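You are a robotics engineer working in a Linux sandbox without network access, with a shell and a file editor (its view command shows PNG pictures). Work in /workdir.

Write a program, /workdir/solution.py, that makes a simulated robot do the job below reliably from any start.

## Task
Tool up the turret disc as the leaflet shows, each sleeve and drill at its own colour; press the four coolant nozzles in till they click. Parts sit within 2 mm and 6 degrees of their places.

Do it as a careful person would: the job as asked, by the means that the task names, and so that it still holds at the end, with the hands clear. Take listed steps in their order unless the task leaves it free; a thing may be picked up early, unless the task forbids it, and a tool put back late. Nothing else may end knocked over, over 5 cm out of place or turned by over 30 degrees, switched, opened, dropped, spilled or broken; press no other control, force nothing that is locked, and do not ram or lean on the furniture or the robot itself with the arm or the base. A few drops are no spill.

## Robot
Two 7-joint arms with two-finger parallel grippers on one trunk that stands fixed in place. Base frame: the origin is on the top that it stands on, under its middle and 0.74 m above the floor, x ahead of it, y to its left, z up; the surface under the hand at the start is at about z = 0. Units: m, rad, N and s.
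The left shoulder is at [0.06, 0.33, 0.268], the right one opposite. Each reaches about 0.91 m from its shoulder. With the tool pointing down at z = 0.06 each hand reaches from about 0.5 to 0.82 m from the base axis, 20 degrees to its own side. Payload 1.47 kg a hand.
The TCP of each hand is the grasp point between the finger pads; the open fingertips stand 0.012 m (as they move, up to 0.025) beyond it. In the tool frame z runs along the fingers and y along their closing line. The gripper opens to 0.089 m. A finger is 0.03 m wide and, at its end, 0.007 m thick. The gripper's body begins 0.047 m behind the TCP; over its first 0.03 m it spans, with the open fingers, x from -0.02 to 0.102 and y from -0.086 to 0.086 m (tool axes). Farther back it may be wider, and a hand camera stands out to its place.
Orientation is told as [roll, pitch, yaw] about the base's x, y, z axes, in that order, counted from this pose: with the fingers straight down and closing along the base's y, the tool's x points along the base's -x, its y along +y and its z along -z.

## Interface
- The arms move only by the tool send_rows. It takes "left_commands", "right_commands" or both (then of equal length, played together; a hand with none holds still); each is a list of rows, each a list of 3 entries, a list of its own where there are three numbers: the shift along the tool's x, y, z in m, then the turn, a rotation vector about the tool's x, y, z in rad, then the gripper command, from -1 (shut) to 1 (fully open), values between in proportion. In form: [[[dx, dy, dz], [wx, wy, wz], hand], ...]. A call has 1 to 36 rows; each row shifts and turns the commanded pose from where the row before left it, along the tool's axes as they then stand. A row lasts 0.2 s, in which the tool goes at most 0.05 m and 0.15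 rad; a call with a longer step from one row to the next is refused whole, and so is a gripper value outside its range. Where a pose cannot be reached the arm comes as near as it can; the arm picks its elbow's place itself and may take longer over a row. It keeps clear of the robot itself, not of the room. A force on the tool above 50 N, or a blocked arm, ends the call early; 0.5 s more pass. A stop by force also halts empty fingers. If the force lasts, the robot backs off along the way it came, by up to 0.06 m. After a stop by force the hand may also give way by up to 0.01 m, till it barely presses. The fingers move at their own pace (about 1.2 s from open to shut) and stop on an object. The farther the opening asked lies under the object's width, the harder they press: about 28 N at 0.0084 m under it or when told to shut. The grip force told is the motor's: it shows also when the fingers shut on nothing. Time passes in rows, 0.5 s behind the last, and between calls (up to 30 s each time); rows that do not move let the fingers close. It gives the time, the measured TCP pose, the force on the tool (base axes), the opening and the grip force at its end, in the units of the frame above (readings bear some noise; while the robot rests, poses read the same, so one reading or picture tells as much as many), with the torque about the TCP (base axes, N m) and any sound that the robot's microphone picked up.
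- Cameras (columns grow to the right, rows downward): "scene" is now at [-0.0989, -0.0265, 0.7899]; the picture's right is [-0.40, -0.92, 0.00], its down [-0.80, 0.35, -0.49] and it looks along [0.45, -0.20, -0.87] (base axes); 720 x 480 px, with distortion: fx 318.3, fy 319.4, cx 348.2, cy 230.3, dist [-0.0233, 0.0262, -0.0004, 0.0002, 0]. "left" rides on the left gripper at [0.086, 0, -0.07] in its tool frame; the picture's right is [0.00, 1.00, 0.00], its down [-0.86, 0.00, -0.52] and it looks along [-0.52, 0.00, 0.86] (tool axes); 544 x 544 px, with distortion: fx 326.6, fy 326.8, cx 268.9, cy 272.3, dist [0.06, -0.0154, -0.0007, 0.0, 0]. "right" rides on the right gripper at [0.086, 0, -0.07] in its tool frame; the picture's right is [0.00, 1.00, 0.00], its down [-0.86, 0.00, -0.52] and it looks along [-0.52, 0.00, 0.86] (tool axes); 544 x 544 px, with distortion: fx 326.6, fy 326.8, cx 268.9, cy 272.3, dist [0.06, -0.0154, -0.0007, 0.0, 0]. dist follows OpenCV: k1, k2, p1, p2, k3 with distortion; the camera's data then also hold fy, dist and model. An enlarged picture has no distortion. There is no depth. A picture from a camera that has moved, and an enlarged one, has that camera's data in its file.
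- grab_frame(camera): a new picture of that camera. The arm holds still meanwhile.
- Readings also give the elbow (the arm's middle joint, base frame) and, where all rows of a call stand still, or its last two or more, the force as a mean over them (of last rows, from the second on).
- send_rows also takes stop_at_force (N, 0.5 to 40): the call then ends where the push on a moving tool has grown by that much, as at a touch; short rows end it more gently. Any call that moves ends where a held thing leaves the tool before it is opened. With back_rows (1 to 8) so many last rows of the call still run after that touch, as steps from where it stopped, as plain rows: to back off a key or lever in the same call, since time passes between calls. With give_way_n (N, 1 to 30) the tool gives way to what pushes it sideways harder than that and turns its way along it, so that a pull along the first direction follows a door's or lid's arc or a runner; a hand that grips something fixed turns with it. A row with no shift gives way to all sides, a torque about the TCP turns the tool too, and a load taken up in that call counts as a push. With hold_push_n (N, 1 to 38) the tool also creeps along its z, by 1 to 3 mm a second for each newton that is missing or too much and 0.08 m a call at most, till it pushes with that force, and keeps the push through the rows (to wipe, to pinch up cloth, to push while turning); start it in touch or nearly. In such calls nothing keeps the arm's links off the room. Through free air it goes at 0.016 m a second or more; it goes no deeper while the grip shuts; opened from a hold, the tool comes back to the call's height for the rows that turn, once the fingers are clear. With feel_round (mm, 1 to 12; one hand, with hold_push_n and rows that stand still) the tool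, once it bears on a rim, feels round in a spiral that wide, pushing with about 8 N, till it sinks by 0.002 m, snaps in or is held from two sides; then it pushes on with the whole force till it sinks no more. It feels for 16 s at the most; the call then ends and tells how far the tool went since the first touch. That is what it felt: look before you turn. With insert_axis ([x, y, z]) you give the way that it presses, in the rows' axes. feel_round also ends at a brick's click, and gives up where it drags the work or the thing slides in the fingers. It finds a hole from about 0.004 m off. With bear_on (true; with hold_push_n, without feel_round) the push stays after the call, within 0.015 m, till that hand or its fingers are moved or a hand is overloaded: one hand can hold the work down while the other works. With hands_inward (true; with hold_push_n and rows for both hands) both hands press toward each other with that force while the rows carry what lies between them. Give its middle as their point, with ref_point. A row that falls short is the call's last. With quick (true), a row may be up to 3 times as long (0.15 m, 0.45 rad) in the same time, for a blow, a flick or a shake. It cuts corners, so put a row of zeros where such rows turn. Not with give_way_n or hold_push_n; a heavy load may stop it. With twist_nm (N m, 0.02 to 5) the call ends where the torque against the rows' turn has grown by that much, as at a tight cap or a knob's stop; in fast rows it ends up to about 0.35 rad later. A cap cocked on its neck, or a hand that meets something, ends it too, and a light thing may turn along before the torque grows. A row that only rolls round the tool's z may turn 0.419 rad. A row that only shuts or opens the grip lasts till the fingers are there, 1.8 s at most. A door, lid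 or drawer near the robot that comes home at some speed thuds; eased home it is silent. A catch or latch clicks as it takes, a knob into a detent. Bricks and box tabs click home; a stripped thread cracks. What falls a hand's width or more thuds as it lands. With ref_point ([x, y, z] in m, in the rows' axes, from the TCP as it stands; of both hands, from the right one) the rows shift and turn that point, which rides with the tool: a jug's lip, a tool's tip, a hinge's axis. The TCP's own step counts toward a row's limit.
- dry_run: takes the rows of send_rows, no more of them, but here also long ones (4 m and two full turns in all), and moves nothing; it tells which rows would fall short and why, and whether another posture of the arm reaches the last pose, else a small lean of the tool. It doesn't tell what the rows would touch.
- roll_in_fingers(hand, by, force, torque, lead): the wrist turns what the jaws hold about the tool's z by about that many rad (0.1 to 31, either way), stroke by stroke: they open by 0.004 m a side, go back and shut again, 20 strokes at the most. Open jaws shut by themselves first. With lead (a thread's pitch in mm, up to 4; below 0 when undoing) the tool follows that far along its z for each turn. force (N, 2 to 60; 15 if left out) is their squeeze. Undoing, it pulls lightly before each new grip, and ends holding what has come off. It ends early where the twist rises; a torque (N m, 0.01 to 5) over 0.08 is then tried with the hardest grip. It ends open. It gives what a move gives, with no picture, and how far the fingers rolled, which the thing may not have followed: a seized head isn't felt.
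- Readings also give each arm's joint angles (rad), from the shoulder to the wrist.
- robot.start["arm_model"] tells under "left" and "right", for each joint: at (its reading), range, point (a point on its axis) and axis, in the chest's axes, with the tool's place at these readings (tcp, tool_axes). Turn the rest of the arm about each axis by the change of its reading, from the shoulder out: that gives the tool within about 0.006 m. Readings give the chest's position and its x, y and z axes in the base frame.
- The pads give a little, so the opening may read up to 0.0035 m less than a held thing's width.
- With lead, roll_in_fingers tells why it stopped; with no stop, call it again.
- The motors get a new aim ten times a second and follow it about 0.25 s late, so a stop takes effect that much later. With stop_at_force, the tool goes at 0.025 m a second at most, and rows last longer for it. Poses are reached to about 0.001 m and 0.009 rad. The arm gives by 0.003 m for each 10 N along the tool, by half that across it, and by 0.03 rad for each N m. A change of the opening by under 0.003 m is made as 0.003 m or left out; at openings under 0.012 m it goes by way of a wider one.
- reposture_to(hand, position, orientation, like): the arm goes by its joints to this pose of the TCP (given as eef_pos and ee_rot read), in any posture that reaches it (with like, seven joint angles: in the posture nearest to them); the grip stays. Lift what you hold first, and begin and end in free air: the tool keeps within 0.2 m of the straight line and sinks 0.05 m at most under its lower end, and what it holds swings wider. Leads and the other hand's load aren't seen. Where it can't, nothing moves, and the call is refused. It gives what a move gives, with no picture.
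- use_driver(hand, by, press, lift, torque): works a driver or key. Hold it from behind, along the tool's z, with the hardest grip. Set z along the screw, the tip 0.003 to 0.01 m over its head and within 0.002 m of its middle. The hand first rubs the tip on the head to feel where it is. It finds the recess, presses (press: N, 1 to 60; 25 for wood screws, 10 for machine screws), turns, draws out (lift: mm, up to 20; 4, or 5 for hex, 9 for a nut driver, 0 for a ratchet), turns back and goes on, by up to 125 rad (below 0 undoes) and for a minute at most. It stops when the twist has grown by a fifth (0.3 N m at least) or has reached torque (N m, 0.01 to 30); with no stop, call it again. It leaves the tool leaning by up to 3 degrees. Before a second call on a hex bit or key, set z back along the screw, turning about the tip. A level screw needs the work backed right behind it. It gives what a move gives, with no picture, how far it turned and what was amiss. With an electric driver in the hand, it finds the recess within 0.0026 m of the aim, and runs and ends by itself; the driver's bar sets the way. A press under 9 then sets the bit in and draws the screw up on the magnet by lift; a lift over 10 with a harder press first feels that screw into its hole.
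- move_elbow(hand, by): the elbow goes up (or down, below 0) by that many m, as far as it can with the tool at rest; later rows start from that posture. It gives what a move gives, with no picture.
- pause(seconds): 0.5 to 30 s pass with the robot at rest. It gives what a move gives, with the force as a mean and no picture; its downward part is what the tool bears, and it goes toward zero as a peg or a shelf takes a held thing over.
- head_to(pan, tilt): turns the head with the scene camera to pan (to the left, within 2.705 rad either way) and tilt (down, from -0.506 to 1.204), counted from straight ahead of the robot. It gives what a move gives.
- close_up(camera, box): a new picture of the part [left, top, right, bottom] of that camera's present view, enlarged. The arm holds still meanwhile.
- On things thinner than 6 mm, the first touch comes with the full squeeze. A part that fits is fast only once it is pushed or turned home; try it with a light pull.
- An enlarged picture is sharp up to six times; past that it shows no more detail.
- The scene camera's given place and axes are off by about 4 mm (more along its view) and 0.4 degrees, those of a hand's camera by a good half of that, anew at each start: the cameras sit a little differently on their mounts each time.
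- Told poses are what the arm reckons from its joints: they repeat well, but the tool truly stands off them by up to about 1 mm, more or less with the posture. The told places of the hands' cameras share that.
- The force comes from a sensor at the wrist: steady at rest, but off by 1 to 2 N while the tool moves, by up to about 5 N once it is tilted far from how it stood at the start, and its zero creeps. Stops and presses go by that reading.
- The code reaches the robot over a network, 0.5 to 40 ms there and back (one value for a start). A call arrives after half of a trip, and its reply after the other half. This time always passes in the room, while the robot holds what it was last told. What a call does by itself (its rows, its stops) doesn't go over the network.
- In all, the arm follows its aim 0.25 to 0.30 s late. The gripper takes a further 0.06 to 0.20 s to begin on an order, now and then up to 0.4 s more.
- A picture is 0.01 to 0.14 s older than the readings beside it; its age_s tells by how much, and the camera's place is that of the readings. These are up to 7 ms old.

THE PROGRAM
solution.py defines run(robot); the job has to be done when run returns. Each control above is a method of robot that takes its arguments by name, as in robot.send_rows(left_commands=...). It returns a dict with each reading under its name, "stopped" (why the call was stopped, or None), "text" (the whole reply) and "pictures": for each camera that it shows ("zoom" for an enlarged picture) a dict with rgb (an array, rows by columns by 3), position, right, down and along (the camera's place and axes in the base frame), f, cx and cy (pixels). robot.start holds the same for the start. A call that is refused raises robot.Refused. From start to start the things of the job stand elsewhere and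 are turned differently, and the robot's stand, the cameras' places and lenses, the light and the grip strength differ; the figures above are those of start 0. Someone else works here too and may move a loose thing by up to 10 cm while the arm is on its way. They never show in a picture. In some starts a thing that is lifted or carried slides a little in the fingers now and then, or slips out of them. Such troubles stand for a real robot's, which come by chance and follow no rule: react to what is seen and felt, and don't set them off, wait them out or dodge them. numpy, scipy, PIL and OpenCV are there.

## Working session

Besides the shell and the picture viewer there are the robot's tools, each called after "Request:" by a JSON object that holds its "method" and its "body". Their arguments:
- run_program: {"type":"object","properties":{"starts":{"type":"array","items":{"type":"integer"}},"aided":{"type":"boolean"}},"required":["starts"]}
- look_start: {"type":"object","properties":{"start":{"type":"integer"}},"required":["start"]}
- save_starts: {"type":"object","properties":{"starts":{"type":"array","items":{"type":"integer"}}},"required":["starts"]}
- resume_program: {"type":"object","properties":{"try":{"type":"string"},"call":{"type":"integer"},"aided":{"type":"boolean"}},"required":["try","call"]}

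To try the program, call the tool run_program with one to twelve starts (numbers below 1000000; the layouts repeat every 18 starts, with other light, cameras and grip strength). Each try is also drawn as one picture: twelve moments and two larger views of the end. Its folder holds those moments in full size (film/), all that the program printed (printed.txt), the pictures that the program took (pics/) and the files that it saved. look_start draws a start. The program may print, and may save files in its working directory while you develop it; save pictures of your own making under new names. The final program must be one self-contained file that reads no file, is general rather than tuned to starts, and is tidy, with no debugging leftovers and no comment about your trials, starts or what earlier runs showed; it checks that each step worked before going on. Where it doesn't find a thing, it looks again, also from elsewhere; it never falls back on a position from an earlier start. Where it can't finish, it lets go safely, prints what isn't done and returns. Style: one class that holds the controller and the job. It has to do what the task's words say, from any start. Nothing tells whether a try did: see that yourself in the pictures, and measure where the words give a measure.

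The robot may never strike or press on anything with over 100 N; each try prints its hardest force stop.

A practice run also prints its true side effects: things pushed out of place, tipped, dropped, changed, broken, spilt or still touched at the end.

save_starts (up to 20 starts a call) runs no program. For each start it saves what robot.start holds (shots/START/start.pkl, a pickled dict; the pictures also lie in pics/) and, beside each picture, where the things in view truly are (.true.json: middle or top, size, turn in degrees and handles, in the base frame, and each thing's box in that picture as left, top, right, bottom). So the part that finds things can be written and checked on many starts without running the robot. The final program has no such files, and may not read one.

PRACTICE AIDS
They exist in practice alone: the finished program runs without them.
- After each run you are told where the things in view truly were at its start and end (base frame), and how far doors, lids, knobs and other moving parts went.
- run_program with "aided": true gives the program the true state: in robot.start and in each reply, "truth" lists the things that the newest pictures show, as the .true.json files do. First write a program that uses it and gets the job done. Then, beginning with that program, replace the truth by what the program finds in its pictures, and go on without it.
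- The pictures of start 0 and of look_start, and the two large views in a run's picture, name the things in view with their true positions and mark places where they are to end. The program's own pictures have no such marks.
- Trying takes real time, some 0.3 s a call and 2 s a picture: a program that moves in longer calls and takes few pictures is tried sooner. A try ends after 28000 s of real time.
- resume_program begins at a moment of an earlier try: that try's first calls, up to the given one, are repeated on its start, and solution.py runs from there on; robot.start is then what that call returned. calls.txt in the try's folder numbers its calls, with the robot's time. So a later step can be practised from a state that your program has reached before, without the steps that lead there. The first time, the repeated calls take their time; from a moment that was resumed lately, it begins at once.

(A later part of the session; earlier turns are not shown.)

```bash
cd /workdir && sed -n 1310,1782p job.py
```

```text
        """Ways for a hand to take the part to a goal, the best first: (grasp, place)."""
        for grasps, drawbacks in self.grasps(part, goal.stage) if len(goal.places) else ():
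            points = np.vstack([self.outline(part.grip.gap), self.outline(part.grip.width)])
            short = self.shortfall(part, grasps) * (goal.stage < 2)
            allowed = short <= (part.shape.sunk + 0.006 if goal.stage else 0.002)
            costs = drawbacks + 50 * short + 300 * np.maximum(short - 0.7 * part.shape.sunk, 0)
            takes = self.takes(part, grasps[allowed], costs[allowed], hand, points)
            yield from itertools.islice(self.ranked(part, takes, goal, hand, points), 10 if goal.stage < 2 else 60)

    def passable(self, part, grasp, seat):
        """Whether the working hand can go all the way with that grasp."""
        hover, put = self.hover_height(part), seat @ grasp
        poses, start = [], self.polar_now()
        if part is not self.held:
            take = part.pose @ grasp
            poses = next(self.routes(start, self.polar(backed(take, hover)), self.outline(part.grip.gap)), None)
            if not poses:
                return False
            poses, start = poses + [take, raised(take, hover)], self.polar(raised(take, hover))
        keep = range(max(len(poses) - 3, 0), len(poses))
        carried = self.outline(part.grip.width, part, inverse(grasp))
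        back = next(self.routes(start, self.polar(raised(put, hover)), carried, [part]), None)
        return bool(back) and self.in_reach(poses + back + [put], [*keep, len(poses) + len(back) - 1])

    def on_table(self, part, attitudes):
        """Poses of the part at the free spots, at all turns of these attitudes (tipped and spun)."""
        patch = level(polygon(0.06, 24), 0.015)
        spots = [spot for spot in self.free_spots if self.clearance([frame(spot)], patch, [part]) > 0.005]
        poses = [upright(*spot, turn) @ nudge([0, 0, 0, 0, tip, 0]) @ upright(0, 0, -part.shape.top / 2, spin)
                 for spot in spots[:4] for turn in TURNS for tip, spin in attitudes]
        return [raised(pose, -moved(pose, part.shape.corners)[:, 2].min()) for pose in poses]

    def goals(self, part, local):
        """The stages that a part may be taken to: the disc, its slot, lying ready to be stood up, or lying anyhow."""
        shape, turns = part.shape, [upright(yaw=turn) for turn in TURNS]
        body = shape.points[shape.points[:, 2] >= shape.sunk - shape.stem] + (0, 0, 0.004)
        spins = TURNS[:1] if part.name in BIT_ENDS else TURNS[::3] if shape.keyed else TURNS
        stages = [(self.fixtures["disc"], [local] if shape.keyed else [local @ turn for turn in turns]),
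                  (part.home, [part.slot @ turn for turn in turns
                               if self.clearance([part.home.pose @ part.slot @ turn], body, [part]) > 0.003]),
                  (self.table, self.on_table(part, [(-PI / 2, spin) for spin in spins])),
                  (self.table, self.on_table(part, [(-PI / 2, PI / 2), (-PI / 2, -PI / 2), (PI, 0)]))]
        return [Record(stage=stage, on=on, places=np.array(places)) for stage, (on, places) in enumerate(stages)]

    def leads_on(self, part, pose, goal):
        """Whether a hand could take the part from that pose to the goal."""
        before = part.pose, part.grip, self.held
        part.pose, self.held = pose, None
        found = any(next(self.options(part, goal, hand), None) for hand in self.hands())
        part.pose, part.grip, self.held = before
        return found

    def plan(self, part, local):
        """The next move of a part, as near to the disc as it can be got: grasp, fixture and place on that."""
        goals, known = self.goals(part, local), {}
        if part is self.held:
            order = (1, 0, 2, 3)
        else:
            order = (0, 1) if part.on is part.home else range(0 if part.pose[2, 2] > 0.98 else 1, 4)
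        for goal, hand in itertools.product([goals[stage] for stage in order], self.hands()[:1 if self.held else 2]):
            for grasp, place in self.options(part, goal, hand):
                rest = goal.on.pose @ place
                if goal.stage == 1:
                    rest[2, 3] = (goal.on.pose @ part.slot)[2, 3]
                key = (goal.stage, *rest[:3, 0 if part.shape.keyed else 2:].round(3).ravel())
                if key not in known:
                    known[key] = goal.stage == 0 or self.leads_on(part, rest, goals[goal.stage - 1])
                if known[key]:
                    self.use(hand)
                    if self.passable(part, grasp, goal.on.pose @ place):
                        self.note("=====", part.name, hand, "to", goal.on.name, np.round(self.polar(part.pose @ grasp), 2),
                                  np.round(self.polar(goal.on.pose @ place @ grasp), 2), goal.stage, part.grip.width,
                                  round(float(self.shortfall(part, grasp)), 4))
                        return grasp, goal.on, place
        if part.failed:
            part.failed.clear()
            raise Trouble(f"every grasp of the {part.name} has been tried")
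        self.parts.sort(key=lambda other: other is part)
        raise HemmedIn(f"neither hand can move the {part.name}")

    # ------------------------------------------------------------ handling a part

    def check_pose(self, part):
        """Measures a part anew from where the hand is about to take it; gives whether it is there."""
        shape = part.shape
        view = self.look(self.around(part.pose, 0.055, 0, shape.top))
        if not part.on:
            return self.fit_or_keep(view, [part], frame(moved(part.pose, shape.middle)), (0.002, 0.002, 0, 0, 0, 0.03),
                                    (0.002, 0.002, 0.0002, 0.01, 0.01, 0.03), 0.4)
        turn = 0.1 if shape.keyed else 1e-6
        return (self.measure(view, part.on, inverse(part.on.pose) @ part.pose, enough=CLEAR if part.last is None else FAINT)
                and self.fit_or_keep(view, [part], part.pose, (0.001, 0.001, 0, 0, 0, turn),
                                     (0.0005, 0.0005, 1e-5, 1e-4, 1e-4, turn), 0.3))

    def take_hold(self, part, grasp):
        """Shuts the fingers on a part where it is; gives the tool's pose there."""
        shape = part.shape
        part.failed.append(part.pose @ grasp)
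        self.opening[self.hand] = part.grip.gap
        self.travel(backed(part.pose @ grasp, self.hover_height(part)))
        if not self.check_pose(part):
            part.failed.pop()
            self.lose_track(part)
            raise Trouble(f"the {part.name} is not where it was")
        take = part.pose @ grasp
        near = backed(take, fingertip(part.grip.width) - moved(inverse(grasp), shape.corners)[:, 2].min() + 0.004)
        self.shift_to(near)
        stopped = self.send(self.straight(near, take, 0.005) + [take], stop_at_force=8)
        self.note("down", stopped, self.force(), np.round(step_of(inverse(take) @ self.tool()) * 1000, 2))
        if not stopped:
            self.in_hand = inverse(self.tool()) @ part.pose
            self.in_hand[1, 3] = 0
            self.set_opening(0)
            self.note("shut", self.width(), self.force(), np.round(step_of(inverse(take) @ self.tool()) * 1000, 2))
        if stopped or abs(self.width() - part.grip.width) > 0.005:
            self.set_opening(part.grip.gap)
            self.lose_track(part)
            self.shift_to(near)
            raise Trouble(f"the fingers did not get hold of the {part.name}")
        part.failed.pop()
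        return take

    def pick(self, part, grasp):
        take = self.take_hold(part, grasp)
        self.held, part.on = part, None
        self.follow(self.straight(take, raised(take, 0.04), 0.008) + [raised(take, self.hover_height(part))])

    def headroom(self, part, shift=np.eye(4)):
        """The gap between a part's way up from its slot and the disc with the bits that are to stand out from it."""
        disc = self.fixtures["disc"]
        things = [disc] + [Record(shape=self.shapes[name], pose=disc.pose @ station_pose(HOLDER_STATIONS[name]))
                           for name in BIT_ENDS if name != part.name]
        way = [raised(shift @ part.pose, height) for height in np.arange(0.02, 0.08, 0.005)]
        return self.clearance(way, part.shape.points[part.shape.points[:, 2] >= 0], things=things)

    def draw_aside(self, part):
        """Draws a rack a little way from the disc by one of its parts, so that this part can come out."""
        rack = part.home
        outward = np.arctan2(*(part.pose - self.fixtures["disc"].pose)[1::-1, 3])
        shifts = [upright(length * np.cos(outward + turn), length * np.sin(outward + turn))
                  for length in np.arange(0.006, 0.035, 0.004) for turn in (0, 0.5, -0.5, 1, -1)]

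        def merit(shift):
            room = self.clearance([shift @ rack.pose], rack.shape.edges[:, :3], self.group(rack))
            return 3 * min(self.headroom(part, shift), 0.007) + min(room, 0.003) - 0.1 * np.linalg.norm(shift[:2, 3])

        shift = max(shifts, key=merit)
        self.note("draw aside", part.name, rack.name, self.headroom(part), shift[:2, 3], self.headroom(part, shift))
        goal = Record(stage=0, on=self.table, places=shift @ part.pose[None])
        for hand in self.hands():
            for grasp, place in self.options(part, goal, hand):
                self.use(hand)
                if self.passable(part, grasp, place):
                    take = self.take_hold(part, grasp)
                    stopped = self.send(self.straight(take, shift @ take, 0.002) + [shift @ take], stop_at_force=30)
                    self.note("drawn", stopped, self.force(), np.round((self.tool() - take)[:3, 3], 4))
                    self.relocate(rack, upright(*(self.tool() - take)[:2, 3]) @ rack.pose)
                    self.set_opening(part.grip.gap)
                    self.shift_to(raised(self.aim[self.hand], self.hover_height(part)), 0.01)
                    self.examine(rack)
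                    return

    def make_room(self):
        """Sees to it that no part is caught in its rack under the bit of a holder on the disc."""
        for part in self.parts:
            if part.on is part.home and not part.home.inspected and self.headroom(part) < 0.015:
                self.examine(part.home)
            if part.on is part.home and part.home.draws < 3 and self.headroom(part) < 0.002:
                part.home.draws += 1
                self.draw_aside(part)

    def measure_held(self, thorough=False):
        """Measures how the part sits in the fingers, where it may have slid and swung; gives whether it was seen."""
        part, shape = self.held, self.held.shape
        slack = self.slack(part, self.in_hand)
        expected = part.pose = self.tool() @ self.in_hand
        view = self.look(self.around(expected, part.grip.width / 2 + 0.012, -shape.stem - slack, shape.top))
        pivot = view.tool @ upright(z=fingertip(part.grip.width) - 0.005)
        turn = 0.05 if part.name == "boring holder" else 0.003
        best, pose = 0.0, expected
        for swing in (0, 0.12, -0.12, 0.24, -0.24, 0.36, -0.36, 0.48, -0.48, 0.6, -0.6):
            span = (0.006, 0, 0.003, 0, 0.07, 0) if swing else (0.002, 0, 0.0025, 0, 0.05, 0)
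            for slide in (0, *np.arange(0.004, slack, 0.004), -0.004):
                part.pose = pivot @ nudge([0, 0, 0, 0, swing, 0]) @ inverse(pivot) @ raised(expected, -slide)
                agree = self.fit([view], [part], pivot, span, (span[0] / 2, 0.0005, 0.003, 0.002, span[4] / 2, turn))
                agree -= 0.05 * (slide != 0) + 0.05 * (swing != 0)
                if agree > best:
                    best, pose = agree, part.pose
                if best > 0.7:
                    break
            if best > (0.7 if thorough or swing else 0.5):
                break
        part.pose = pose if best > 0.35 else expected
        self.note("held", round(best, 2), np.round(step_of(inverse(expected) @ part.pose) * 1000, 1))
        self.in_hand = inverse(view.tool) @ part.pose
        return best > 0.35

    def lower(self, goal, rim, force):
        """Lowers the tool toward a pose till it bears on something, slowly at the rim's height and at the end."""
        heights, height = [], self.aim[self.hand][2, 3] - goal[2, 3]
        while height > -0.004:
            height -= 0.002 if height < 0.008 or -0.002 < height - rim < 0.007 else 0.005
            heights.append(height)
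        stopped = self.send([raised(goal, height) for height in heights], stop_at_force=force)
        self.note("lower", str(stopped)[:20], self.force(), np.round(step_of(inverse(goal) @ self.tool()) * 1000, 2))
        self.check_hold(stopped)

    def press(self, most, enough, wiggle=0.0):
        """Presses down from a touch, in steps, till there is enough or the most force gets it no farther.

        Under load the arm gives outward as well as upward, so the aim also leans inward and
        yields to the side force that is left.  A wiggle about the upright eases a tight fit.
        """
        work = self.in_hand if self.held else np.eye(4)
        start, zero = (self.tool() @ work)[:3, 3], self.force()
        axes = (self.aim[self.hand] @ work)[:3, :3]
        bearing = self.polar(self.tool())[0]
        lean, side = np.array([-0.4 * np.cos(bearing), -0.4 * np.sin(bearing), -1]), np.zeros(2)
        here, push, stalls = start, np.zeros(3), 0
        for step in range(30):
            height = here[2]
            depth = self.tool()[2, 3] - self.aim[self.hand][2, 3] + np.clip(0.0006 * (most - push[2]), -0.002, 0.0022)
            twisted = upright(yaw=wiggle * (-1) ** step)[:3, :3] @ axes
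            goal = frame(np.r_[start[:2] + side, height] + lean * depth, twisted) @ inverse(work)
            stopped = self.send([goal, goal], loaded=True)
            self.check_hold(stopped)
            here, push = (self.tool() @ work)[:3, 3], self.force() - zero
            side += 0.00015 * push[:2] + 0.3 * (start - here)[:2]
            stalls = stalls + 1 if push[2] > most - 2 and height - here[2] < 0.0002 else 0
            self.note("press", np.round((here - start) * 1000, 1), np.round(push, 1), self.clicked)
            if stopped or enough(push[2]) or stalls > (3 if wiggle else 0):
                break
        relaxed = frame(here, axes) @ inverse(work)
        self.send(self.straight(self.aim[self.hand], relaxed, 0.006) + [relaxed])

    def check_hold(self, stopped):
        part = self.held
        if part and ("left the tool" in str(stopped) or self.width() < part.grip.width - 0.005):
            self.lose_track(part)
            raise Trouble(f"the {part.name} slipped out of the fingers")

    def push_home(self, part, seat):
        """Presses a part in its hole with the fingertips, a nozzle till it clicks; gives how proud it stands."""
        opening = 0.022 if part.name == "boring holder" else 0
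        axes = tool_axes(yaw_of(self.aim[self.hand]), 0)
        home = frame(moved(seat, (0, 0, part.shape.top + fingertip(opening))), axes)
        proud = max(part.pose[2, 3] - seat[2, 3], 0)
        self.opening[self.hand] = self.width()
        self.shift_to(raised(home, proud + 0.01))
        self.set_opening(opening)
        self.lower(home, proud, 3)
        self.press(42, lambda push: (self.clicked or part.name != "nozzle") and push > 12
                   and self.tool()[2, 3] < home[2, 3] + 0.001)
        self.note("pushed", self.clicked, np.round(step_of(inverse(home) @ self.tool()) * 1000, 2))
        proud = self.tool()[2, 3] - home[2, 3]
        self.shift_to(raised(home, max(proud, 0) + 0.01))
        return proud

    def insert(self, seat, snaps):
        """Lowers the held part into its seat as far as the grip can push it; gives how proud it stands."""
        part = self.held
        goal = seat @ inverse(self.in_hand)

        def proud():
            return self.tool()[2, 3] - goal[2, 3]

        def enough(push):
            if snaps:
                return self.clicked or proud() < -0.0008
            return proud() < 0.0008 or push < 2 and proud() < touch - 0.003

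        for _ in range(4):
            self.lower(goal, part.shape.sunk, 6)
            touch = proud()
            if touch > 0.0008:
                self.press(18 if snaps else 14, enough, 0 if part.shape.keyed else 0.07)
            if snaps or not 0.0008 < proud() < touch - 0.003:
                break
        if proud() > 0.001 or snaps and not self.clicked:
            self.measure_held()
        part.pose = self.tool() @ self.in_hand
        return part.pose[2, 3] - seat[2, 3]

    def goes_in(self, fixture, local, attempt):
        """Measures the seat and the held part from over it, and sets the part in; gives whether that worked."""
        part, shape = self.held, self.held.shape
        part.pose = self.tool() @ self.in_hand
        view = self.look(self.around(raised(fixture.pose @ local, shape.sunk - shape.stem), 0.065))
        if not self.measure(view, fixture, local):
            self.examine(fixture, [self.hand])
            raise Trouble(f"the {fixture.name} is not where it was")
        self.measure_held(thorough=attempt > 0)
        on_disc, grasp = fixture is not part.home, inverse(self.in_hand)
        seat = fixture.pose @ local
        if not on_disc:
            seat[2, 3] = (fixture.pose @ part.slot)[2, 3] + self.shortfall(part, grasp)
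        put = raised(seat @ grasp, 0.003)
        if self.strain(put, self.hand) + self.crowding(put, part, self.outline(part.grip.width)) == np.inf:
            raise Trouble(f"the {part.name} has moved too far in the fingers")
        self.shift_to(raised(seat @ grasp, shape.sunk + 0.012))
        proud = self.insert(seat, on_disc and part.name == "nozzle")
        self.note("proud", round(proud * 1000, 1))
        if proud < (0.003 if shape.keyed or not on_disc else shape.sunk - (0.0025 if attempt < 2 else 0.001)):
            return True
        self.shift_to(raised(seat @ inverse(self.in_hand), self.hover_height(part)), 0.01)
        return False

    def put(self, fixture, local):
        """Carries the held part to a place on a fixture or on the table, lets go there and draws back."""
        part, hover = self.held, self.hover_height(self.held)
        self.clicked = False
        goal = fixture.pose @ local @ inverse(self.in_hand)
        self.travel(raised(goal, hover))
        if fixture is self.table:
            self.lower(goal, 0, 3)
            part.pose = self.tool() @ self.in_hand
        elif not any(self.goes_in(fixture, local, attempt) for attempt in range(3)):
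            raise Trouble(f"the {part.name} does not go in")
        self.held, part.on = None, fixture
        self.set_opening(part.grip.gap)
        proud = part.pose[2, 3] - (fixture.pose @ local)[2, 3]
        if fixture.name != "disc":
            self.lose_track(part)
        way = backed if fixture is self.table else raised
        self.shift_to(way(self.aim[self.hand], hover - max(proud, 0)), 0.02)

    def misplacement(self, part, local):
        """Looks at a part on the disc; gives its shift and turn from its place."""
        disc = self.fixtures["disc"]
        view = self.look(self.around(disc.pose @ local, 0.055, 0, part.shape.top))
        self.measure(view, disc, local)
        seat = disc.pose @ local
        part.pose = raised(seat, max(part.pose[2, 3] - seat[2, 3], 0))
        turn = 0.08 if part.shape.keyed else 1e-5
        agree = self.fit([view], [part], part.pose, (0.001, 0.001, 0.003, 0, 0, turn),
                         (0.0005, 0.0005, 0.003, 0.01, 0.01, turn))
        miss = step_of(inverse(seat) @ part.pose)
        self.note("sits", round(agree, 2), np.round(miss * 1000, 1))
        return miss if agree > 0.3 else None

    def finish(self, part, local):
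        """From over a part in its hole: presses it home where it needs that, and checks by touch and by sight."""
        disc, viewpoint, snaps = self.fixtures["disc"], self.aim[self.hand], part.name == "nozzle"
        needs_push = snaps or part.pose[2, 3] - (disc.pose @ local)[2, 3] > 0.001
        for _ in range(3):
            heights = []
            if needs_push:
                heights.append(self.push_home(part, disc.pose @ local))
                part.pose = raised(disc.pose @ local, heights[0])
                self.opening[self.hand] = part.grip.gap
                self.shift_to(viewpoint, 0.02)
            miss = self.misplacement(part, local)
            if miss is None or abs(miss[5]) > 0.07:
                break
            heights.append(miss[2])
            needs_push = (min(heights) > 0.0012 or max(heights) > 0.004 or np.hypot(*miss[3:5]) > 0.06
                          or snaps and not self.clicked)
            if not needs_push:
                part.pose = disc.pose @ local
                return
        self.lose_track(part)
        raise Trouble(f"the {part.name} does not sit right")

    # ------------------------------------------------------------ the job

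    def next_part(self, name):
        """A part of that name which is not yet on the disc; sleeves and drills are first told by colour."""
        for fixture in self.fixtures.values():
            kinds = [part.name.split()[-1] for part in self.parts if part.on is fixture]
            if name.split()[-1] in kinds and fixture.name in RACKS and not fixture.inspected:
                self.examine(fixture)
        for part in self.parts:
            if part.name == name and part.on is not self.fixtures["disc"]:
                return part
        raise Lost(f"there is no {name} left")

    def advance(self, part, local):
        """Takes a part one move nearer to its place on the disc; gives whether it sits there now."""
        disc, part.seat = self.fixtures["disc"], local
        grasp, fixture, place = self.plan(part, local)
        seat = disc.pose @ local
        if (fixture is disc and part is not self.held and self.stands_in(part, seat)
                and not (part.shape.keyed and abs(yaw_of(inverse(seat) @ part.pose)) > 0.05)):
            self.opening[self.hand], part.on = part.grip.gap, disc
            self.travel(raised(part.pose @ grasp, self.hover_height(part)))
        else:
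            if part is not self.held:
                self.pick(part, grasp)
            self.put(fixture, place)
        if fixture is disc:
            self.finish(part, place)
        return fixture is disc

    def back_off(self):
        """Goes straight up, as far as that can be done, after something went amiss."""
        start = self.aim[self.hand] = self.tool()
        if start[2, 3] < 0.22:
            stopped = self.send(self.straight(start, raised(start, 0.07), 0.01))
            if self.held and "left the tool" in str(stopped):
                self.lose_track(self.held)
        if self.held:
            self.held.pose = self.tool() @ self.in_hand

    def mount_part(self, name, local):
        """Mounts one part, with new tries where something goes amiss."""
        part = None
        for _ in range(MOVES_PER_PART):
            try:
                self.unwind()
                if not self.held:
                    self.use(self.hand)
                    for lost in [other for other in self.parts if other.pose is None]:
                        self.search(lost)
                    self.make_room()
                part = part or self.next_part(name)
                if self.advance(part, local):
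                    return
            except (Trouble, self.robot.Refused) as trouble:
                print(f"Trying again, as {trouble}.")
                self.note("TROUBLE", trouble)
                self.back_off()
        raise Lost(f"the {name} could not be mounted")

    def let_go(self):
        """Sets down what the hand holds on whatever lies under it."""
        start = self.aim[self.hand]
        self.send(self.straight(start, raised(start, -start[2, 3]), 0.005), stop_at_force=3)
        self.set_opening(self.held.grip.gap)
        self.held = None
        self.back_off()

    @staticmethod
    def steps():
        """The leaflet's steps, each a list of parts with their places on the disc."""
        colours = COLOUR_STATIONS.items()
        return [[("nozzle", station_pose(n, NOZZLE_CIRCLE, HUB_TOP)) for _, n in colours],
                [(name, station_pose(n)) for name, n in HOLDER_STATIONS.items()],
                [("boring holder", station_pose(n)) for _, n in colours],
                [(colour + " sleeve", station_pose(n, z=DISC_TOP + BORE_TOP)) for colour, n in colours],
                [(colour + " drill", station_pose(n, z=DISC_TOP + BORE_FLOOR)) for colour, n in colours]]

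    def do_step(self, step):
        """Works off one step of the leaflet; a part that is hemmed in waits till the others are away."""
        waiting = 0
        while step:
            try:
                self.mount_part(*step[0])
                step.pop(0)
                waiting = 0
            except HemmedIn:
                waiting += 1
                if self.held or waiting == len(step):
                    raise
                step.append(step.pop(0))

    def run(self):
        try:
            if not self.fixtures:
                self.survey()
            for step in self.todo:
                self.do_step(step)
        except (Trouble, Lost, self.robot.Refused) as trouble:
            print(f"Stopped, as {trouble}. Not done: {', '.join(name for step in self.todo for name, _ in step)}.")
        try:
            if self.held:
                self.let_go()
            self.park()
        except (Trouble, self.robot.Refused) as trouble:
            print(f"The hand could not be taken aside, as {trouble}.")


def run(robot):
    TurretJob(robot).run()
```

```bash
cd /workdir && cat dev.py; cat tail_y.py; cat story.py; cat lg; cat ed.py; ls runs | tail -20
```

```text
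# ================= development wrapper (not part of the final program)
import time as _time, pickle as _pickle, os as _os, traceback as _tb
class DevJob(TurretJob):
    def __init__(self, robot):
        self.logf = open("log.txt", "w"); self.nv = 0; self.t0 = _time.time()
        np.set_printoptions(suppress=True, linewidth=200)
        super().__init__(robot)
    quiet = False; seen = None
    def note(self, *words):
        if self.quiet: return
        print(f"[{self.readings.get('clock', 0):.0f}s c{getattr(self.robot, 'n', 0)} v{self.nv}]", *words, file=self.logf, flush=True)
    def look(self, points=None):
        view = super().look(points); self.nv += 1; view.n = self.nv; view.k = 0
        if self.seen is not None: self.seen.append(view)
        return view
    def fit(self, views, things, pivot, span, doubt, *a, **k):
        if self.quiet: return super().fit(views, things, pivot, span, doubt)
        view = views[-1]
        allthings = [*self.fixtures.values(), *self.parts]
        state = dict(view={k_: v for k_, v in vars(view).items() if k_ not in ('rgb', 'image')}, things=[(t.name, t.pose) for t in allthings],
                     idx=[next(i for i, t in enumerate(allthings) if t is x) for x in things], pivot=pivot, span=span, doubt=doubt, a=a, k=k)
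        r = super().fit(views, things, pivot, span, doubt, *a, **k)
        _os.makedirs("fits", exist_ok=True)
        if view.k == 0: cv2.imwrite(f"fits/{view.n:03d}.jpg", view.rgb[:, :, ::-1].astype(np.uint8), [1, 97])
        state['after'] = [t.pose for t in things]; state['r'] = r
        _pickle.dump(state, open(f"fits/{view.n:03d}_{view.k}.pkl", "wb")); view.k += 1
        return r
    def check_hold(self, stopped):
        p = self.held
        try: super().check_hold(stopped)
        except Trouble:
            self.note("DROP", p.name, "tool", self.tool()[:3, 3], "home", (p.home.pose @ p.slot)[:3, 3], stopped)
            print("DROP", p.name, np.round(self.tool()[:3, 3] - (p.home.pose @ p.slot)[:3, 3], 3))
            raise
    def settle(self, *a):
        self.quiet = True
        try: return super().settle(*a)
        finally: self.quiet = False
    def spot_part(self, part, place):
        self.seen = []
        pose = super().spot_part(part, place)
        if self.seen:
            part.pose = pose; ims = []
            for v in self.seen:
                im = np.clip(v.rgb[:, :, ::-1] * min(2.0, 170 / np.percentile(v.rgb, 85)), 0, 255).astype(np.uint8)
                for u, w in project(v, self.edges_in(v, [part])[:, :3]) if pose is not None else (): cv2.circle(im, (int(u * 16), int(w * 16)), 14, (255, 0, 255), -1, cv2.LINE_AA, 4)
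                ims.append(im)
            cv2.imwrite(f"search_{self.nv:03d}.jpg", np.hstack(ims)); part.pose = None
            views = [{k: (x.astype(np.uint8) if k == 'rgb' else x) for k, x in vars(v).items() if k != 'image'} for v in self.seen]
            _pickle.dump(dict(views=views, place=place, pose=pose, index=[p is part for p in self.parts].index(True), truth=self.robot.truth,
                              fixtures={k: f.pose for k, f in self.fixtures.items()}, free=self.free_spots, last=part.last, hand=self.hand, shoulder=self.shoulder,
                              parts=[(p.name, p.pose, p.home.name, p.slot, p.on and p.on.name) for p in self.parts]), open(f"search_{self.nv:03d}.pkl", "wb"))
        self.seen = None
        return pose
    def mount_part(self, *a, **k):
        _os.makedirs("states", exist_ok=True)
        state = {k_: v for k_, v in vars(self).items() if k_ not in ('robot', 'logf', 't0')}
        state['readings'] = {k_: v for k_, v in self.readings.items() if k_ != 'pictures'}
        state['lens'] = {h: {k_: (v if k_ != 'rgb' else v[:, :1]) for k_, v in l.items()} for h, l in self.lens.items()}
        _pickle.dump(state, open(f"states/{self.robot.n:04d}.pkl", "wb"))
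        return super().mount_part(*a, **k)
class _Count:
    def __init__(self, robot): self.r = robot; self.truth = None; self.n = 0; self.start = robot.start; self.Refused = robot.Refused; self.f = open("replies.txt", "w")
    def __getattr__(self, name):
        def call(**k):
            self.n += 1; rep = getattr(self.r, name)(**k)
            if rep.get('truth'): self.truth = rep['truth']
            extra = [l for l in rep['text'].split('\n') if not l.startswith(('left_', 'right_', 'chest', 'head', 'clock', 'left joints', 'right joints'))]
            h = 'left' if 'left_commands' in k or k.get('hand') == 'left' else 'right'
            if name not in ('close_up',):
                print(self.n, name, h, {a: (len(b) if 'commands' in a else b) for a, b in k.items()}, rep.get('clock'), rep.get(h + '_eef_pos'), rep.get(h + '_ee_rot'), 'F', rep.get(h + '_force'),
                  'w', rep.get(h + '_gripper_width'), rep.get(h + '_finger_force'), 'j', rep.get(h + '_joint angles'), rep['stopped'], extra, file=self.f, flush=True)
            return rep
        return call
def run(robot):
    if 'arm_model' in robot.start and 'left' in robot.start['pictures']:
        job = DevJob(_Count(robot))
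    else:
        path, *extra = open('/workdir/RESUME').read().strip().split('\n'); state = _pickle.load(open(path, 'rb')); state.pop('shapes'); state.pop('columns', 0)
        real = robot.start; robot.start = _pickle.load(open('/workdir/shots/0/start.pkl', 'rb'))
        job = DevJob(_Count(robot)); robot.start = real
        vars(job).update(state); job.robot.n = int(path[-8:-4])
        for t in job.fixtures.values(): t.draws = getattr(t, 'draws', 0)
        for t in job.parts: t.failed = getattr(t, 'failed', []); t.last = getattr(t, 'last', None); t.grip = None; t.seat = getattr(t, 'seat', None)
        if 'readings' not in state: job.readings = robot.pause(seconds=0.5); job.robot.n += 1
        for t in [*job.fixtures.values(), *job.parts]: t.shape = job.shapes[t.name]; U, _, W = np.linalg.svd(t.pose[:3, :3]); t.pose = frame(t.pose[:3, 3], U @ W)
        exec('\n'.join(extra), globals(), dict(job=job, robot=robot))
    try:
        job.run()
    except Exception:
        job.note(_tb.format_exc()); print(_tb.format_exc()[-200:])
    job.note("real time", _time.time() - job.t0, "cpu", _time.process_time())

# ---- practice only: lets parts fall and shifts the belief of racks, to try the recovery
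P_FOOL, P_NEAR, P_CARRY = 0.15, 0.15, 0.3
def _take(self, part, grasp):
    rng = self.rng
    if part.on is part.home and not hasattr(part, 'fate'):
        part.fate = rng.choice(['fool', 'near', 'carry', ''], p=[P_FOOL, P_NEAR, P_CARRY, 1 - P_FOOL - P_NEAR - P_CARRY])
        if part.fate == 'fool':
            a, d = rng.uniform(0, 2 * PI), rng.uniform(0.01, 0.1)
            if rng.random() < 0.4: a = PI / 2 * rng.choice([-1, 1])
            pose = part.home.pose @ upright(d * np.cos(a), d * np.sin(a), 0, rng.normal(0, 0.15) * (rng.random() < 0.5))
            hover = backed(pose @ inverse(part.home.pose) @ part.pose @ grasp, self.hover_height(part))
            if self.clearance([hover], self.outline(part.grip.gap)) > 0.005 and self.strain(hover, self.hand) < np.inf:
                self.note("FOOL", part.name, np.round(step_of(inverse(part.home.pose) @ pose), 3))
                self.relocate(part.home, pose)
    return TurretJob.take_hold(self, part, grasp)
def _pick(self, part, grasp):
    rng = self.rng
    take = self.take_hold(part, grasp); self.held, part.on = part, None
    if getattr(part, 'fate', '') != 'near':
        return self.follow(self.straight(take, raised(take, 0.04), 0.008) + [raised(take, self.hover_height(part))])
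    part.fate = ''
    lift = max(part.shape.stem, 0.026 * ("drill" in part.name))
    a, d = rng.uniform(0, 2 * PI), rng.uniform(0.002, 0.008)
    goal = upright(d * np.cos(a), d * np.sin(a), lift + rng.uniform(0.004, 0.035)) @ take @ nudge([0, 0, 0, *rng.normal(0, 0.05, 2), 0])
    self.follow(self.straight(take, raised(take, lift + 0.003), 0.008) + self.straight(raised(take, lift + 0.003), goal))
    self.set_opening(part.grip.width + 0.015); self.stay(2)
    self.opening[self.hand] = 0
    self.send(self.straight(goal, raised(goal, 0.04), 0.04))
    self.in_hand = inverse(self.tool()) @ goal @ self.in_hand
    self.check_hold("left the tool")
def _put(self, fixture, local):
    part = self.held
    if getattr(part, 'fate', '') == 'carry':
        part.fate = ''
        goal = raised(fixture.pose @ local @ inverse(self.in_hand), self.hover_height(part))
        poses = next(self.routes(self.polar_now(), self.polar(goal), self.outline(self.width(), part, self.in_hand)), None)
        if poses and self.in_reach(poses):
            k = self.rng.integers(1, len(poses)); poses = poses + [poses[-1]] * 3
            rows = self.rows_through(poses[:k + 3][:36]); rows = rows[self.hand + '_commands']
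            for row in rows[-3:]: row[2] = float(2 * (part.grip.width + 0.02) / OPEN - 1)
            self.readings = self.robot.send_rows(**{self.hand + '_commands': rows}); self.aim[self.hand] = self.tool()
            self.set_opening(part.grip.width + 0.02)
            self.check_hold("left the tool")
    return TurretJob.put(self, fixture, local)
def _step(self, step):
    while step:
        try:
            TurretJob.do_step(self, step)
        except Lost as lost:
            self.note("LOST", lost); print("LOST", lost)
            if self.held: self.let_go()
            name, local = step.pop(0)
            bad = [p for p in self.parts if p.pose is None] or [p for p in self.parts if p.name == name and p.on is None]
            for p in bad: p.name = 'junk'
            self.parts = [p for p in self.parts if p.pose is not None]
            if name == 'boring holder' or 'sleeve' in name:
                for s in self.todo:
                    if s is not step: s[:] = [x for x in s if np.abs(x[1][:2, 3] - local[:2, 3]).max() > 0.001]
def _steps(self):
    self.rng = np.random.default_rng(int(self.robot.start['pictures']['right']['rgb'].astype(int).sum()))
    return TurretJob.steps()
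_print = print
def print(*a, **k):
    if k or not str(a[0]).startswith(('Trying', 'DROP')): _print(*a, **k)
DevJob.take_hold, DevJob.pick, DevJob.put, DevJob.do_step, DevJob.steps = _take, _pick, _put, _step, _steps
"""short story of a run: falls, finds, plans and troubles"""
import sys,re,glob
for a in sys.argv[1:]:
  for d in sorted(glob.glob(f'runs/{a}*')):
    print('##',d); out=[]; n=0
    def flush():
        global out
        if any(not x.startswith(('>','ok')) for x in out):
            s=[]
            for x in out:
                if s and s[-1][0]==x: s[-1][1]+=1
                else: s.append([x,1])
            print(' ',' '.join(x+(f'*{k}' if k>1 else '') for x,k in s)[:int(__import__('os').environ.get('W',420))])
        out=[]
    name=None
    for l in open(d+'/log.txt'):
        m=re.match(r'\[(\d+)s c(\d+) v(\d+)\] (.*)',l)
        if not m: continue
        t,c,v,x=m.groups()
        if x.startswith('====='):
            g=re.match(r'===== (.*) (left|right) to (.*?) \[.*\] (\d) ([\d.]+)',x)
            if not out: out.append(f'>{g[1]}@c{c}')
            out.append(f'>{g[2][0].upper()}{g[4]}')
        elif x.startswith('DROP'): out.append('DROP')
        elif x.startswith('FOOL'): out.append('FOOL')
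        elif x.startswith('spotted'): out.append('s')
        elif x.startswith('confirmed'):
            w=x.split(); ok=float(w[1])>0.12 and float(w[2])>0.6
            if out and out[-1]=='s': out.pop()
            out.append(f'found(v{v},up{w[-1]})' if ok else 's')
        elif x.startswith('TROUBLE'):
            if 'slipped' not in x: out.append('T:'+next((k for k in ('get hold','not where','sit right','go in','too far','ended early','clear way','every grasp') if k in x),x[8:50]).replace(' ','_'))
        elif x.startswith('LOST'): out.append('LOST'); flush()
        elif x.startswith('sits'): out.append('ok')
        if x.startswith('=====') and len(out)>2 and out[-2]=='ok':
            out.pop(); flush(); out=[f'>{g[1]}@c{c}',f'>{g[2][0].upper()}{g[4]}']
    flush()
#!/bin/bash
d=$(ls -d /workdir/runs/${1:-}* | tail -1); echo $d; grep -v "spot\|colours" $d/log.txt | cut -c1-${2:-200}
"""helper: rep(old,new) edits job.py with exact unique match; fn(name,text) replaces a whole method"""
import re
def rep(a,b,path='job.py'):
    s=open(path).read(); assert s.count(a)==1,(s.count(a),a); open(path,'w').write(s.replace(a,b))
def fn(name,text,path='job.py'):
    s=open(path).read()
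    m=re.search(r'^(    @staticmethod\n)?(?(1)    |(    )?)def '+name+r'\(',s,re.M); assert m,name
    ind=4 if m.group(0).startswith(' ') else 0
    body=s.index('\n',s.index('def '+name+'(',m.start()))
    e=re.search(r'\n\n+(?= {0,%d}\S)'%ind,s[body:]); end=body+e.start() if e else len(s)-1
    open(path,'w').write(s[:m.start()]+text.strip('\n')+s[end:])
027_start7
028_start1
028_start10
028_start3
029_start0
029_start2
029_start5
029_start9
030_start22
030_start24
030_start26
030_start29
031_start0
031_start4
031_start6
032_start0
033_start11
033_start14
033_start16
033_start6
```

```bash
cd /workdir && grep -v "fall short\|^Rows\|^The \|^Row" runs/033_start14/log.txt | awk -F'[c ]' '{print}' | grep -n "c7[3-9][0-9] " | cut -c1-170 | head -70
```

```text
285:[2686s c733 v188] spotted gold holder [ 0.606 -0.043  0.05 ] 0.01 0.37 [ 0.59  -0.046  0.12   1.675 -0.711 -1.81 ]
286:[2730s c739 v190] spotted gold holder [0.266 0.127 0.05 ] 0.02 0.39 [ 0.36   0.143  0.079 -0.321 -2.264 -1.858]
287:[2771s c745 v192] spotted gold holder [0.436 0.127 0.05 ] -0.0 0.0 [ 0.351 -0.128  0.136  0.001  0.001  1.578]
288:[2771s c745 v192] LOST the gold holder is nowhere to be seen
289:[2771s c746 v192] ===== silver holder left to disc [-1.04  0.45  0.07  2.86  0.   -0.  ] [-1.15  0.7   0.1   5.86 -0.   -0.  ] 0 0.046 0.0
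290:[2771s c746 v192] FOOL silver holder [ 0.061 -0.045  0.     0.    -0.    -0.   ]
291:[2807s c749 v193] fit gold carrier 522 0.11 [-0.95  1.49 -0.5  -0.01 -0.05 -7.44]
292:[2807s c749 v193] TROUBLE the silver holder is not where it was
293:[2815s c753 v194] fit block 754 0.56 [-6.89 -3.31 -0.26  0.67  0.47 66.44]
294:[2815s c753 v194] colours [[0.07999999821186066, 2.430000066757202, 1.5499999523162842, 1.2799999713897705], [2.1500000953674316, 0.3499999940395355, 0.51999998092651
295:[2817s c756 v195] respot gold carrier [0.026 0.017 0.    0.    0.    0.105]
296:[2817s c757 v196] fit gold carrier 1170 0.1 [  20.72   -0.53   -0.54    0.01    0.22 -163.9 ]
297:[2817s c758 v197] fit gold carrier 1163 0.15 [  11.61    6.99   -1.53    0.16   -1.19 -110.39]
298:[2824s c761 v198] respot gold carrier [-0.002  0.02   0.     0.     0.    -0.   ]
299:[2824s c762 v199] fit gold carrier 1187 0.2 [18.18  2.47  0.46  0.65  0.2  -4.91]
300:[2824s c763 v200] fit gold carrier 1180 0.19 [20.2   6.06  0.92  0.18  0.1  -3.98]
301:[2829s c766 v201] respot gold carrier [0.022 0.004 0.    0.    0.    0.105]
302:[2829s c767 v202] fit gold carrier 1208 0.14 [18.72 19.46  0.61  0.07  0.06 -1.74]
303:[2829s c768 v203] fit gold carrier 1174 0.09 [23.85 15.88 -0.18  0.62 -0.15 69.04]
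304:[2836s c771 v204] respot gold carrier [-0.002  0.032  0.     0.     0.    -0.   ]
305:[2836s c772 v205] fit gold carrier 1193 0.18 [18.23  8.29  0.46 -0.5  -0.16 -4.59]
306:[2836s c773 v206] fit gold carrier 1183 0.17 [20.68 23.33 -0.75  0.22  0.12 -4.98]
307:[2839s c776 v207] respot gold carrier [-0.062  0.104  0.     0.     0.    -0.   ]
308:[2839s c777 v208] fit gold carrier 1093 0.21 [ 18.56 -17.    -0.2   -0.5    0.    -4.24]
309:[2839s c778 v209] fit gold carrier 1089 0.26 [ 1.18  2.76 -0.81 -1.1  -0.82 -3.59]
310:[2844s c781 v210] respot gold carrier [-0.022 -0.01   0.     0.    -0.     1.047]
311:[2844s c782 v211] fit gold carrier 1196 0.2 [ 18.53 -14.28   0.23   0.23   0.2   -2.91]
312:[2844s c783 v212] fit gold carrier 1102 0.14 [ 12.46   7.17  -0.46   0.27   0.01 127.05]
313:[2847s c786 v213] respot gold carrier [-0.056 -0.004  0.     0.     0.    -0.   ]
314:[2847s c787 v214] fit gold carrier 1175 0.07 [ 13.24  13.3   -0.16   0.03  -0.08 -93.04]
315:[2847s c788 v215] fit gold carrier 1203 0.29 [-5.65 12.96 -1.3   0.91 -0.17 -2.77]
316:[2863s c794 v216] respot gold carrier [-0.002  0.02   0.     0.     0.    -0.   ]
317:[2863s c795 v217] fit gold carrier 1190 0.2 [19.25  4.19 -0.43 -0.01 -0.11 -0.97]
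318:[2863s c796 v218] fit gold carrier 1188 0.2 [ 20.95 -17.96   0.1    0.7    0.2   -1.35]
319:[2869s c799 v219] respot gold carrier [0.026 0.017 0.    0.    0.    0.105]
```

```bash
cd /workdir && W=700 python3 story.py 033
```

```text
## runs/033_start11
  >nozzle@c82 >R0 DROP s*3 found(v29,up-0.01) >R1 >R0 ok
  >nozzle@c226 >R0 DROP s*42 LOST
  >stopper@c578 >R0 FOOL T:not_where >R0 ok
  >silver holder@c658 >R0 FOOL T:not_where found(v174,up1.0) >R0 ok
  >boring holder@c718 >R0 DROP s*19 found(v228,up0.0) >R1 T:not_where >R1 T:not_where >R1 T:not_where >R1 T:not_where >R1 T:not_where >R1 T:not_where >R1 T:not_where >R1 T:not_where >R1 T:not_where >R1 T:not_where >R1 T:not_where >R1 T:not_where >R1 T:not_where >R1 T:not_where >R1 T:ended_early LOST
  >boring holder@c1032 >R0 DROP found(v293,up1.0) >R0 ok
  >yellow sleeve@c1123 >R0 DROP found(v316,up-1.0) >R3 found(v321,up0.22) >R1 >R0 ok
  >green sleeve@c1244 >R0 DROP found(v351,up1.0) >R0 ok
  >yellow drill@c1298 >R0 FOOL T:not_where >R0 ok
  >blue drill@c1333 >R0 DROP >R0 ok
  >green drill@c1354 >R0 DROP s*3 found(v393,up-0.02) >R2 found(v398,up0.02) >R1 >R0 ok*2
## runs/033_start14
  >nozzle@c53 >R0 FOOL T:not_where >R0 ok
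  >nozzle@c106 >R0 DROP found(v35,up1.0) >R0 ok
  >nozzle@c207 >R0 FOOL T:not_where >R0 ok
  >gold holder@c286 >R0 DROP s*58 LOST
  >silver holder@c746 >L0 FOOL T:not_where T:the_gold_carrier_could_not_be_measured*15 LOST
  >black holder@c2009 >R0 DROP s*4 found(v927,up1.0) >R0 ok
  >boring holder@c2083 >R0 T:not_where found(v960,up1.0) >R0 DROP s*40 LOST
  >boring holder@c2507 >L0 FOOL T:not_where found(v1067,up1.0) >R0 ok
  >blue drill@c2621 >R0 DROP s*33 found(v1205,up0.01) >L0 ok*2 LOST
## runs/033_start16
  >nozzle@c46 >R0 DROP found(v20,up-0.0) >R0 DROP found(v28,up-0.0) >R1 >R0 ok
  >nozzle@c200 >R0 DROP found(v55,up-0.0) >R2 found(v63,up-0.01) >R1 >R0 ok LOST
  >stopper@c340 >R0 FOOL T:not_where >R0 ok
  >gold holder@c388 >R0 FOOL T:not_where s found(v99,up1.0) >R0 ok
  >boring holder@c492 >R0 DROP s found(v125,up0.54) >R1 found(v137,up1.0) >R0 ok
  >red drill@c692 >R0 DROP found(v176,up1.0) >R0 ok*2
  >blue drill@c803 >R0 FOOL T:not_where s >R0 ok
  >green drill@c873 >R0 DROP found(v215,up1.0) >R0 ok*3
## runs/033_start6
  >nozzle@c51 >R0 FOOL T:not_where >R0 ok
  >nozzle@c105 >R0 DROP >R0 ok
  >nozzle@c162 >R0 FOOL T:not_where >R0 ok
  >stopper@c255 >R0 FOOL T:get_hold found(v58,up1.0) >R0 ok
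  >gold holder@c316 >R0 DROP s*5 found(v87,up-0.0) >R1 T:too_far >R2 found(v97,up-1.0) >R2 found(v105,up-0.0) >R1 T:too_far >R2 found(v118,up-0.01) >R1 T:too_far >R2 found(v131,up-0.01) >R1 T:too_far >R2 found(v144,up-0.0) >R1 T:too_far >R2 found(v157,up-0.0) >R1 T:too_far >R1 T:too_far >R2 found(v172,up-0.0) >R1 T:too_far LOST
  >black holder@c752 >R0 DROP s*3 found(v195,up-1.0) >R3 found(v200,up-1.0) >R3 found(v205,up-1.0) >R3 found(v210,up-1.0) >R3 found(v215,up-1.0) >R3 found(v220,up-1.0) >R3 found(v225,up-1.0) >R3 found(v230,up-1.0) >R3 found(v235,up-1.0) >R3 found(v240,up-1.0) >R3 found(v245,up-1.0) >R3 found(v250,up-1.0) >R3 found(v255,up-1.0) >R3 found(v260,up-1.0) >R3 found(v265,up-1.0) >R3 LOST
  >boring holder@c1899 >L0 DROP s*5 found(v294,up-0.0) >L2 s*11 found(v328,up0.0) >R2 found(v336,up0.37) >R1 T:too_far >R0 ok
  >boring holder@c2300 >R1 found(v353,up1.0) >L0 ok
  >boring holder@c2362 >L0 DROP T:ended_early*15 LOST
  >boring holder@c2389 >L0 DROP found(v366,up1.0) >R0 ok
  >yellow sleeve@c2455 >R0 FOOL T:not_where >R0 ok
  >red drill@c2505 >R0 DROP found(v399,up0.9) >L0 ok
  >green drill@c2579 >L0 FOOL T:not_where >L0 ok LOST
```

```bash
cd /workdir && grep -E "^23(6[2-9]|7[0-6]) " runs/033_start6/replies.txt | cut -c1-420; grep -v "fall short" runs/033_start6/log.txt | grep -E "c23(6[2-9]|7[0-5]) " | cut -c1-200
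```

```text
2362 dry_run left {'left_commands': 32} None None None F None w None None j None None ['every row is in reach']
2363 dry_run left {'left_commands': 20} None None None F None w None None j None None ['every row is in reach']
2364 send_rows left {'left_commands': 22} 6552.1 [0.2514, -0.3601, 0.1467] [-0.002, 0.099, 1.736] F [0.0, 0.5, 0.5] w 0.0507 0.1 j [1.269, 0.923, 0.059, 0.923, -0.042, 1.197, -0.089] None []
2366 send_rows left {'left_commands': 3} 6553.7 [0.2514, -0.3638, 0.1044] [-0.002, 0.101, 1.728] F [0.0, 0.4, 0.6] w 0.0507 0.0 j [1.267, 0.972, 0.063, 0.956, -0.047, 1.112, -0.094] None []
2367 send_rows left {'left_commands': 7, 'stop_at_force': 8} 6555.6 [0.2521, -0.3671, 0.0799] [-0.002, 0.101, 1.728] F [0.0, 0.6, 0.5] w 0.0507 0.1 j [1.267, 1.016, 0.063, 0.949, -0.051, 1.075, -0.094] None []
2368 send_rows left {'left_commands': 1} 6557.6 [0.2518, -0.3673, 0.0801] [-0.002, 0.101, 1.728] F [0.2, 0.6, 0.7] w 0.0387 27.4 j [1.267, 1.016, 0.063, 0.949, -0.049, 1.075, -0.094] None []
2369 send_rows left {'left_commands': 8} 6559.9 [0.2517, -0.367, 0.1466] [-0.002, 0.101, 1.728] F [-0.1, 0.4, -3.8] w 0.0387 27.8 j [1.269, 0.97, 0.07, 0.84, -0.051, 1.232, -0.094] None []
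2370 dry_run left {'left_commands': 12} None None None F None w None None j None None ['every row is in reach']
2371 send_rows left {'left_commands': 4} 6561.3 [0.2895, -0.3519, 0.207] [0.0, 0.098, 1.988] F [-0.1, 0.4, 0.2] w 0.0588 0.1 j [1.239, 0.99, 0.03, 0.632, -0.035, 1.422, 0.103] None []
2372 send_rows left {'left_commands': 1} 6562.0 [0.2895, -0.3519, 0.2068] [-0.002, 0.098, 1.984] F [-0.1, 0.5, 0.5] w 0.0588 0.2 j [1.239, 0.99, 0.03, 0.632, -0.037, 1.422, 0.101] None []
2373 send_rows left {'left_commands': 8} 6563.2 [0.2893, -0.351, 0.2251] [-0.002, 0.1, 1.985] F [-0.4, 0.7, 0.4] w 0.0588 0.0 j [1.243, 1.079, 0.028, 0.419, -0.037, 1.546, 0.098] None ['left hand out of reach, approached as far as the arm can: row 3 (row 3: the arm is stretched; short by 0.007 m and 0.0 rad)']
2374 send_rows left {'left_commands': 7} 6564.5 [0.2887, -0.3502, 0.23] [-0.002, 0.103, 1.984] F [0.0, 0.5, 0.4] w 0.0889 0.1 j [1.25, 1.035, 0.003, 0.483, -0.016, 1.52, 0.094] None ['left hand out of reach, approached as far as the arm can: row 1 (row 1: the arm is stretched; short by 0.016 m and 0.0 rad)']
2375 send_rows left {'left_commands': 7} 6565.3 [0.2883, -0.349, 0.2356] [-0.002, 0.103, 1.984] F [-0.2, 0.7, 0.7] w 0.0889 0.1 j [1.25, 1.065, 0.002, 0.414, -0.012, 1.562, 0.094] None ['left hand out of reach, approached as far as the arm can: row 1 (row 1: the arm is stretched; short by 0.014 m and 0.0 rad)']
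2376 send_rows left {'left_commands': 7} 6566.0 [0.2878, -0.3479, 0.2394] [-0.002, 0.103, 1.984] F [-0.1, 0.6, 0.4] w 0.0884 0.0 j [1.25, 1.059, 0.002, 0.408, -0.014, 1.569, 0.094] None ['left hand out of reach, approached as far as the arm can: row 1 (row 1: the arm is stretched; short by 0.017 m and 0.0 rad)']
[6547s c2362 v357] ===== boring holder left to disc [-1.3   0.72  0.08  3.04  0.1   0.  ] [-1.05  0.71  0.11  3.93  0.1   0.  ] 0 0.039 0.0
[6552s c2365 v358] fit orange carrier 551 0.78 [-0.27  0.35 -0.1   1.64  4.71 -1.33]
[6552s c2365 v358] fit boring holder 428 0.79 [ 0.16 -0.05  0.   -0.    0.01 -6.35]
[6556s c2367 v358] down None [0.  0.6 0.5] [ 0.33 -0.67 -0.23  2.08  1.01 -0.87]
[6558s c2368 v358] shut 0.0387 [0.2 0.6 0.7] [ 0.5  -0.34 -0.41  2.08  1.01 -0.87]
[6562s c2372 v358] DROP boring holder tool [ 0.2895 -0.3519  0.2068] home [ 0.25187022 -0.36913776  0.03927198] left the tool
[6562s c2372 v358] TROUBLE the boring holder slipped out of the fingers
[6564s c2374 v358] TROUBLE a move ended early (out of reach)
[6565s c2375 v358] TROUBLE a move ended early (out of reach)
```

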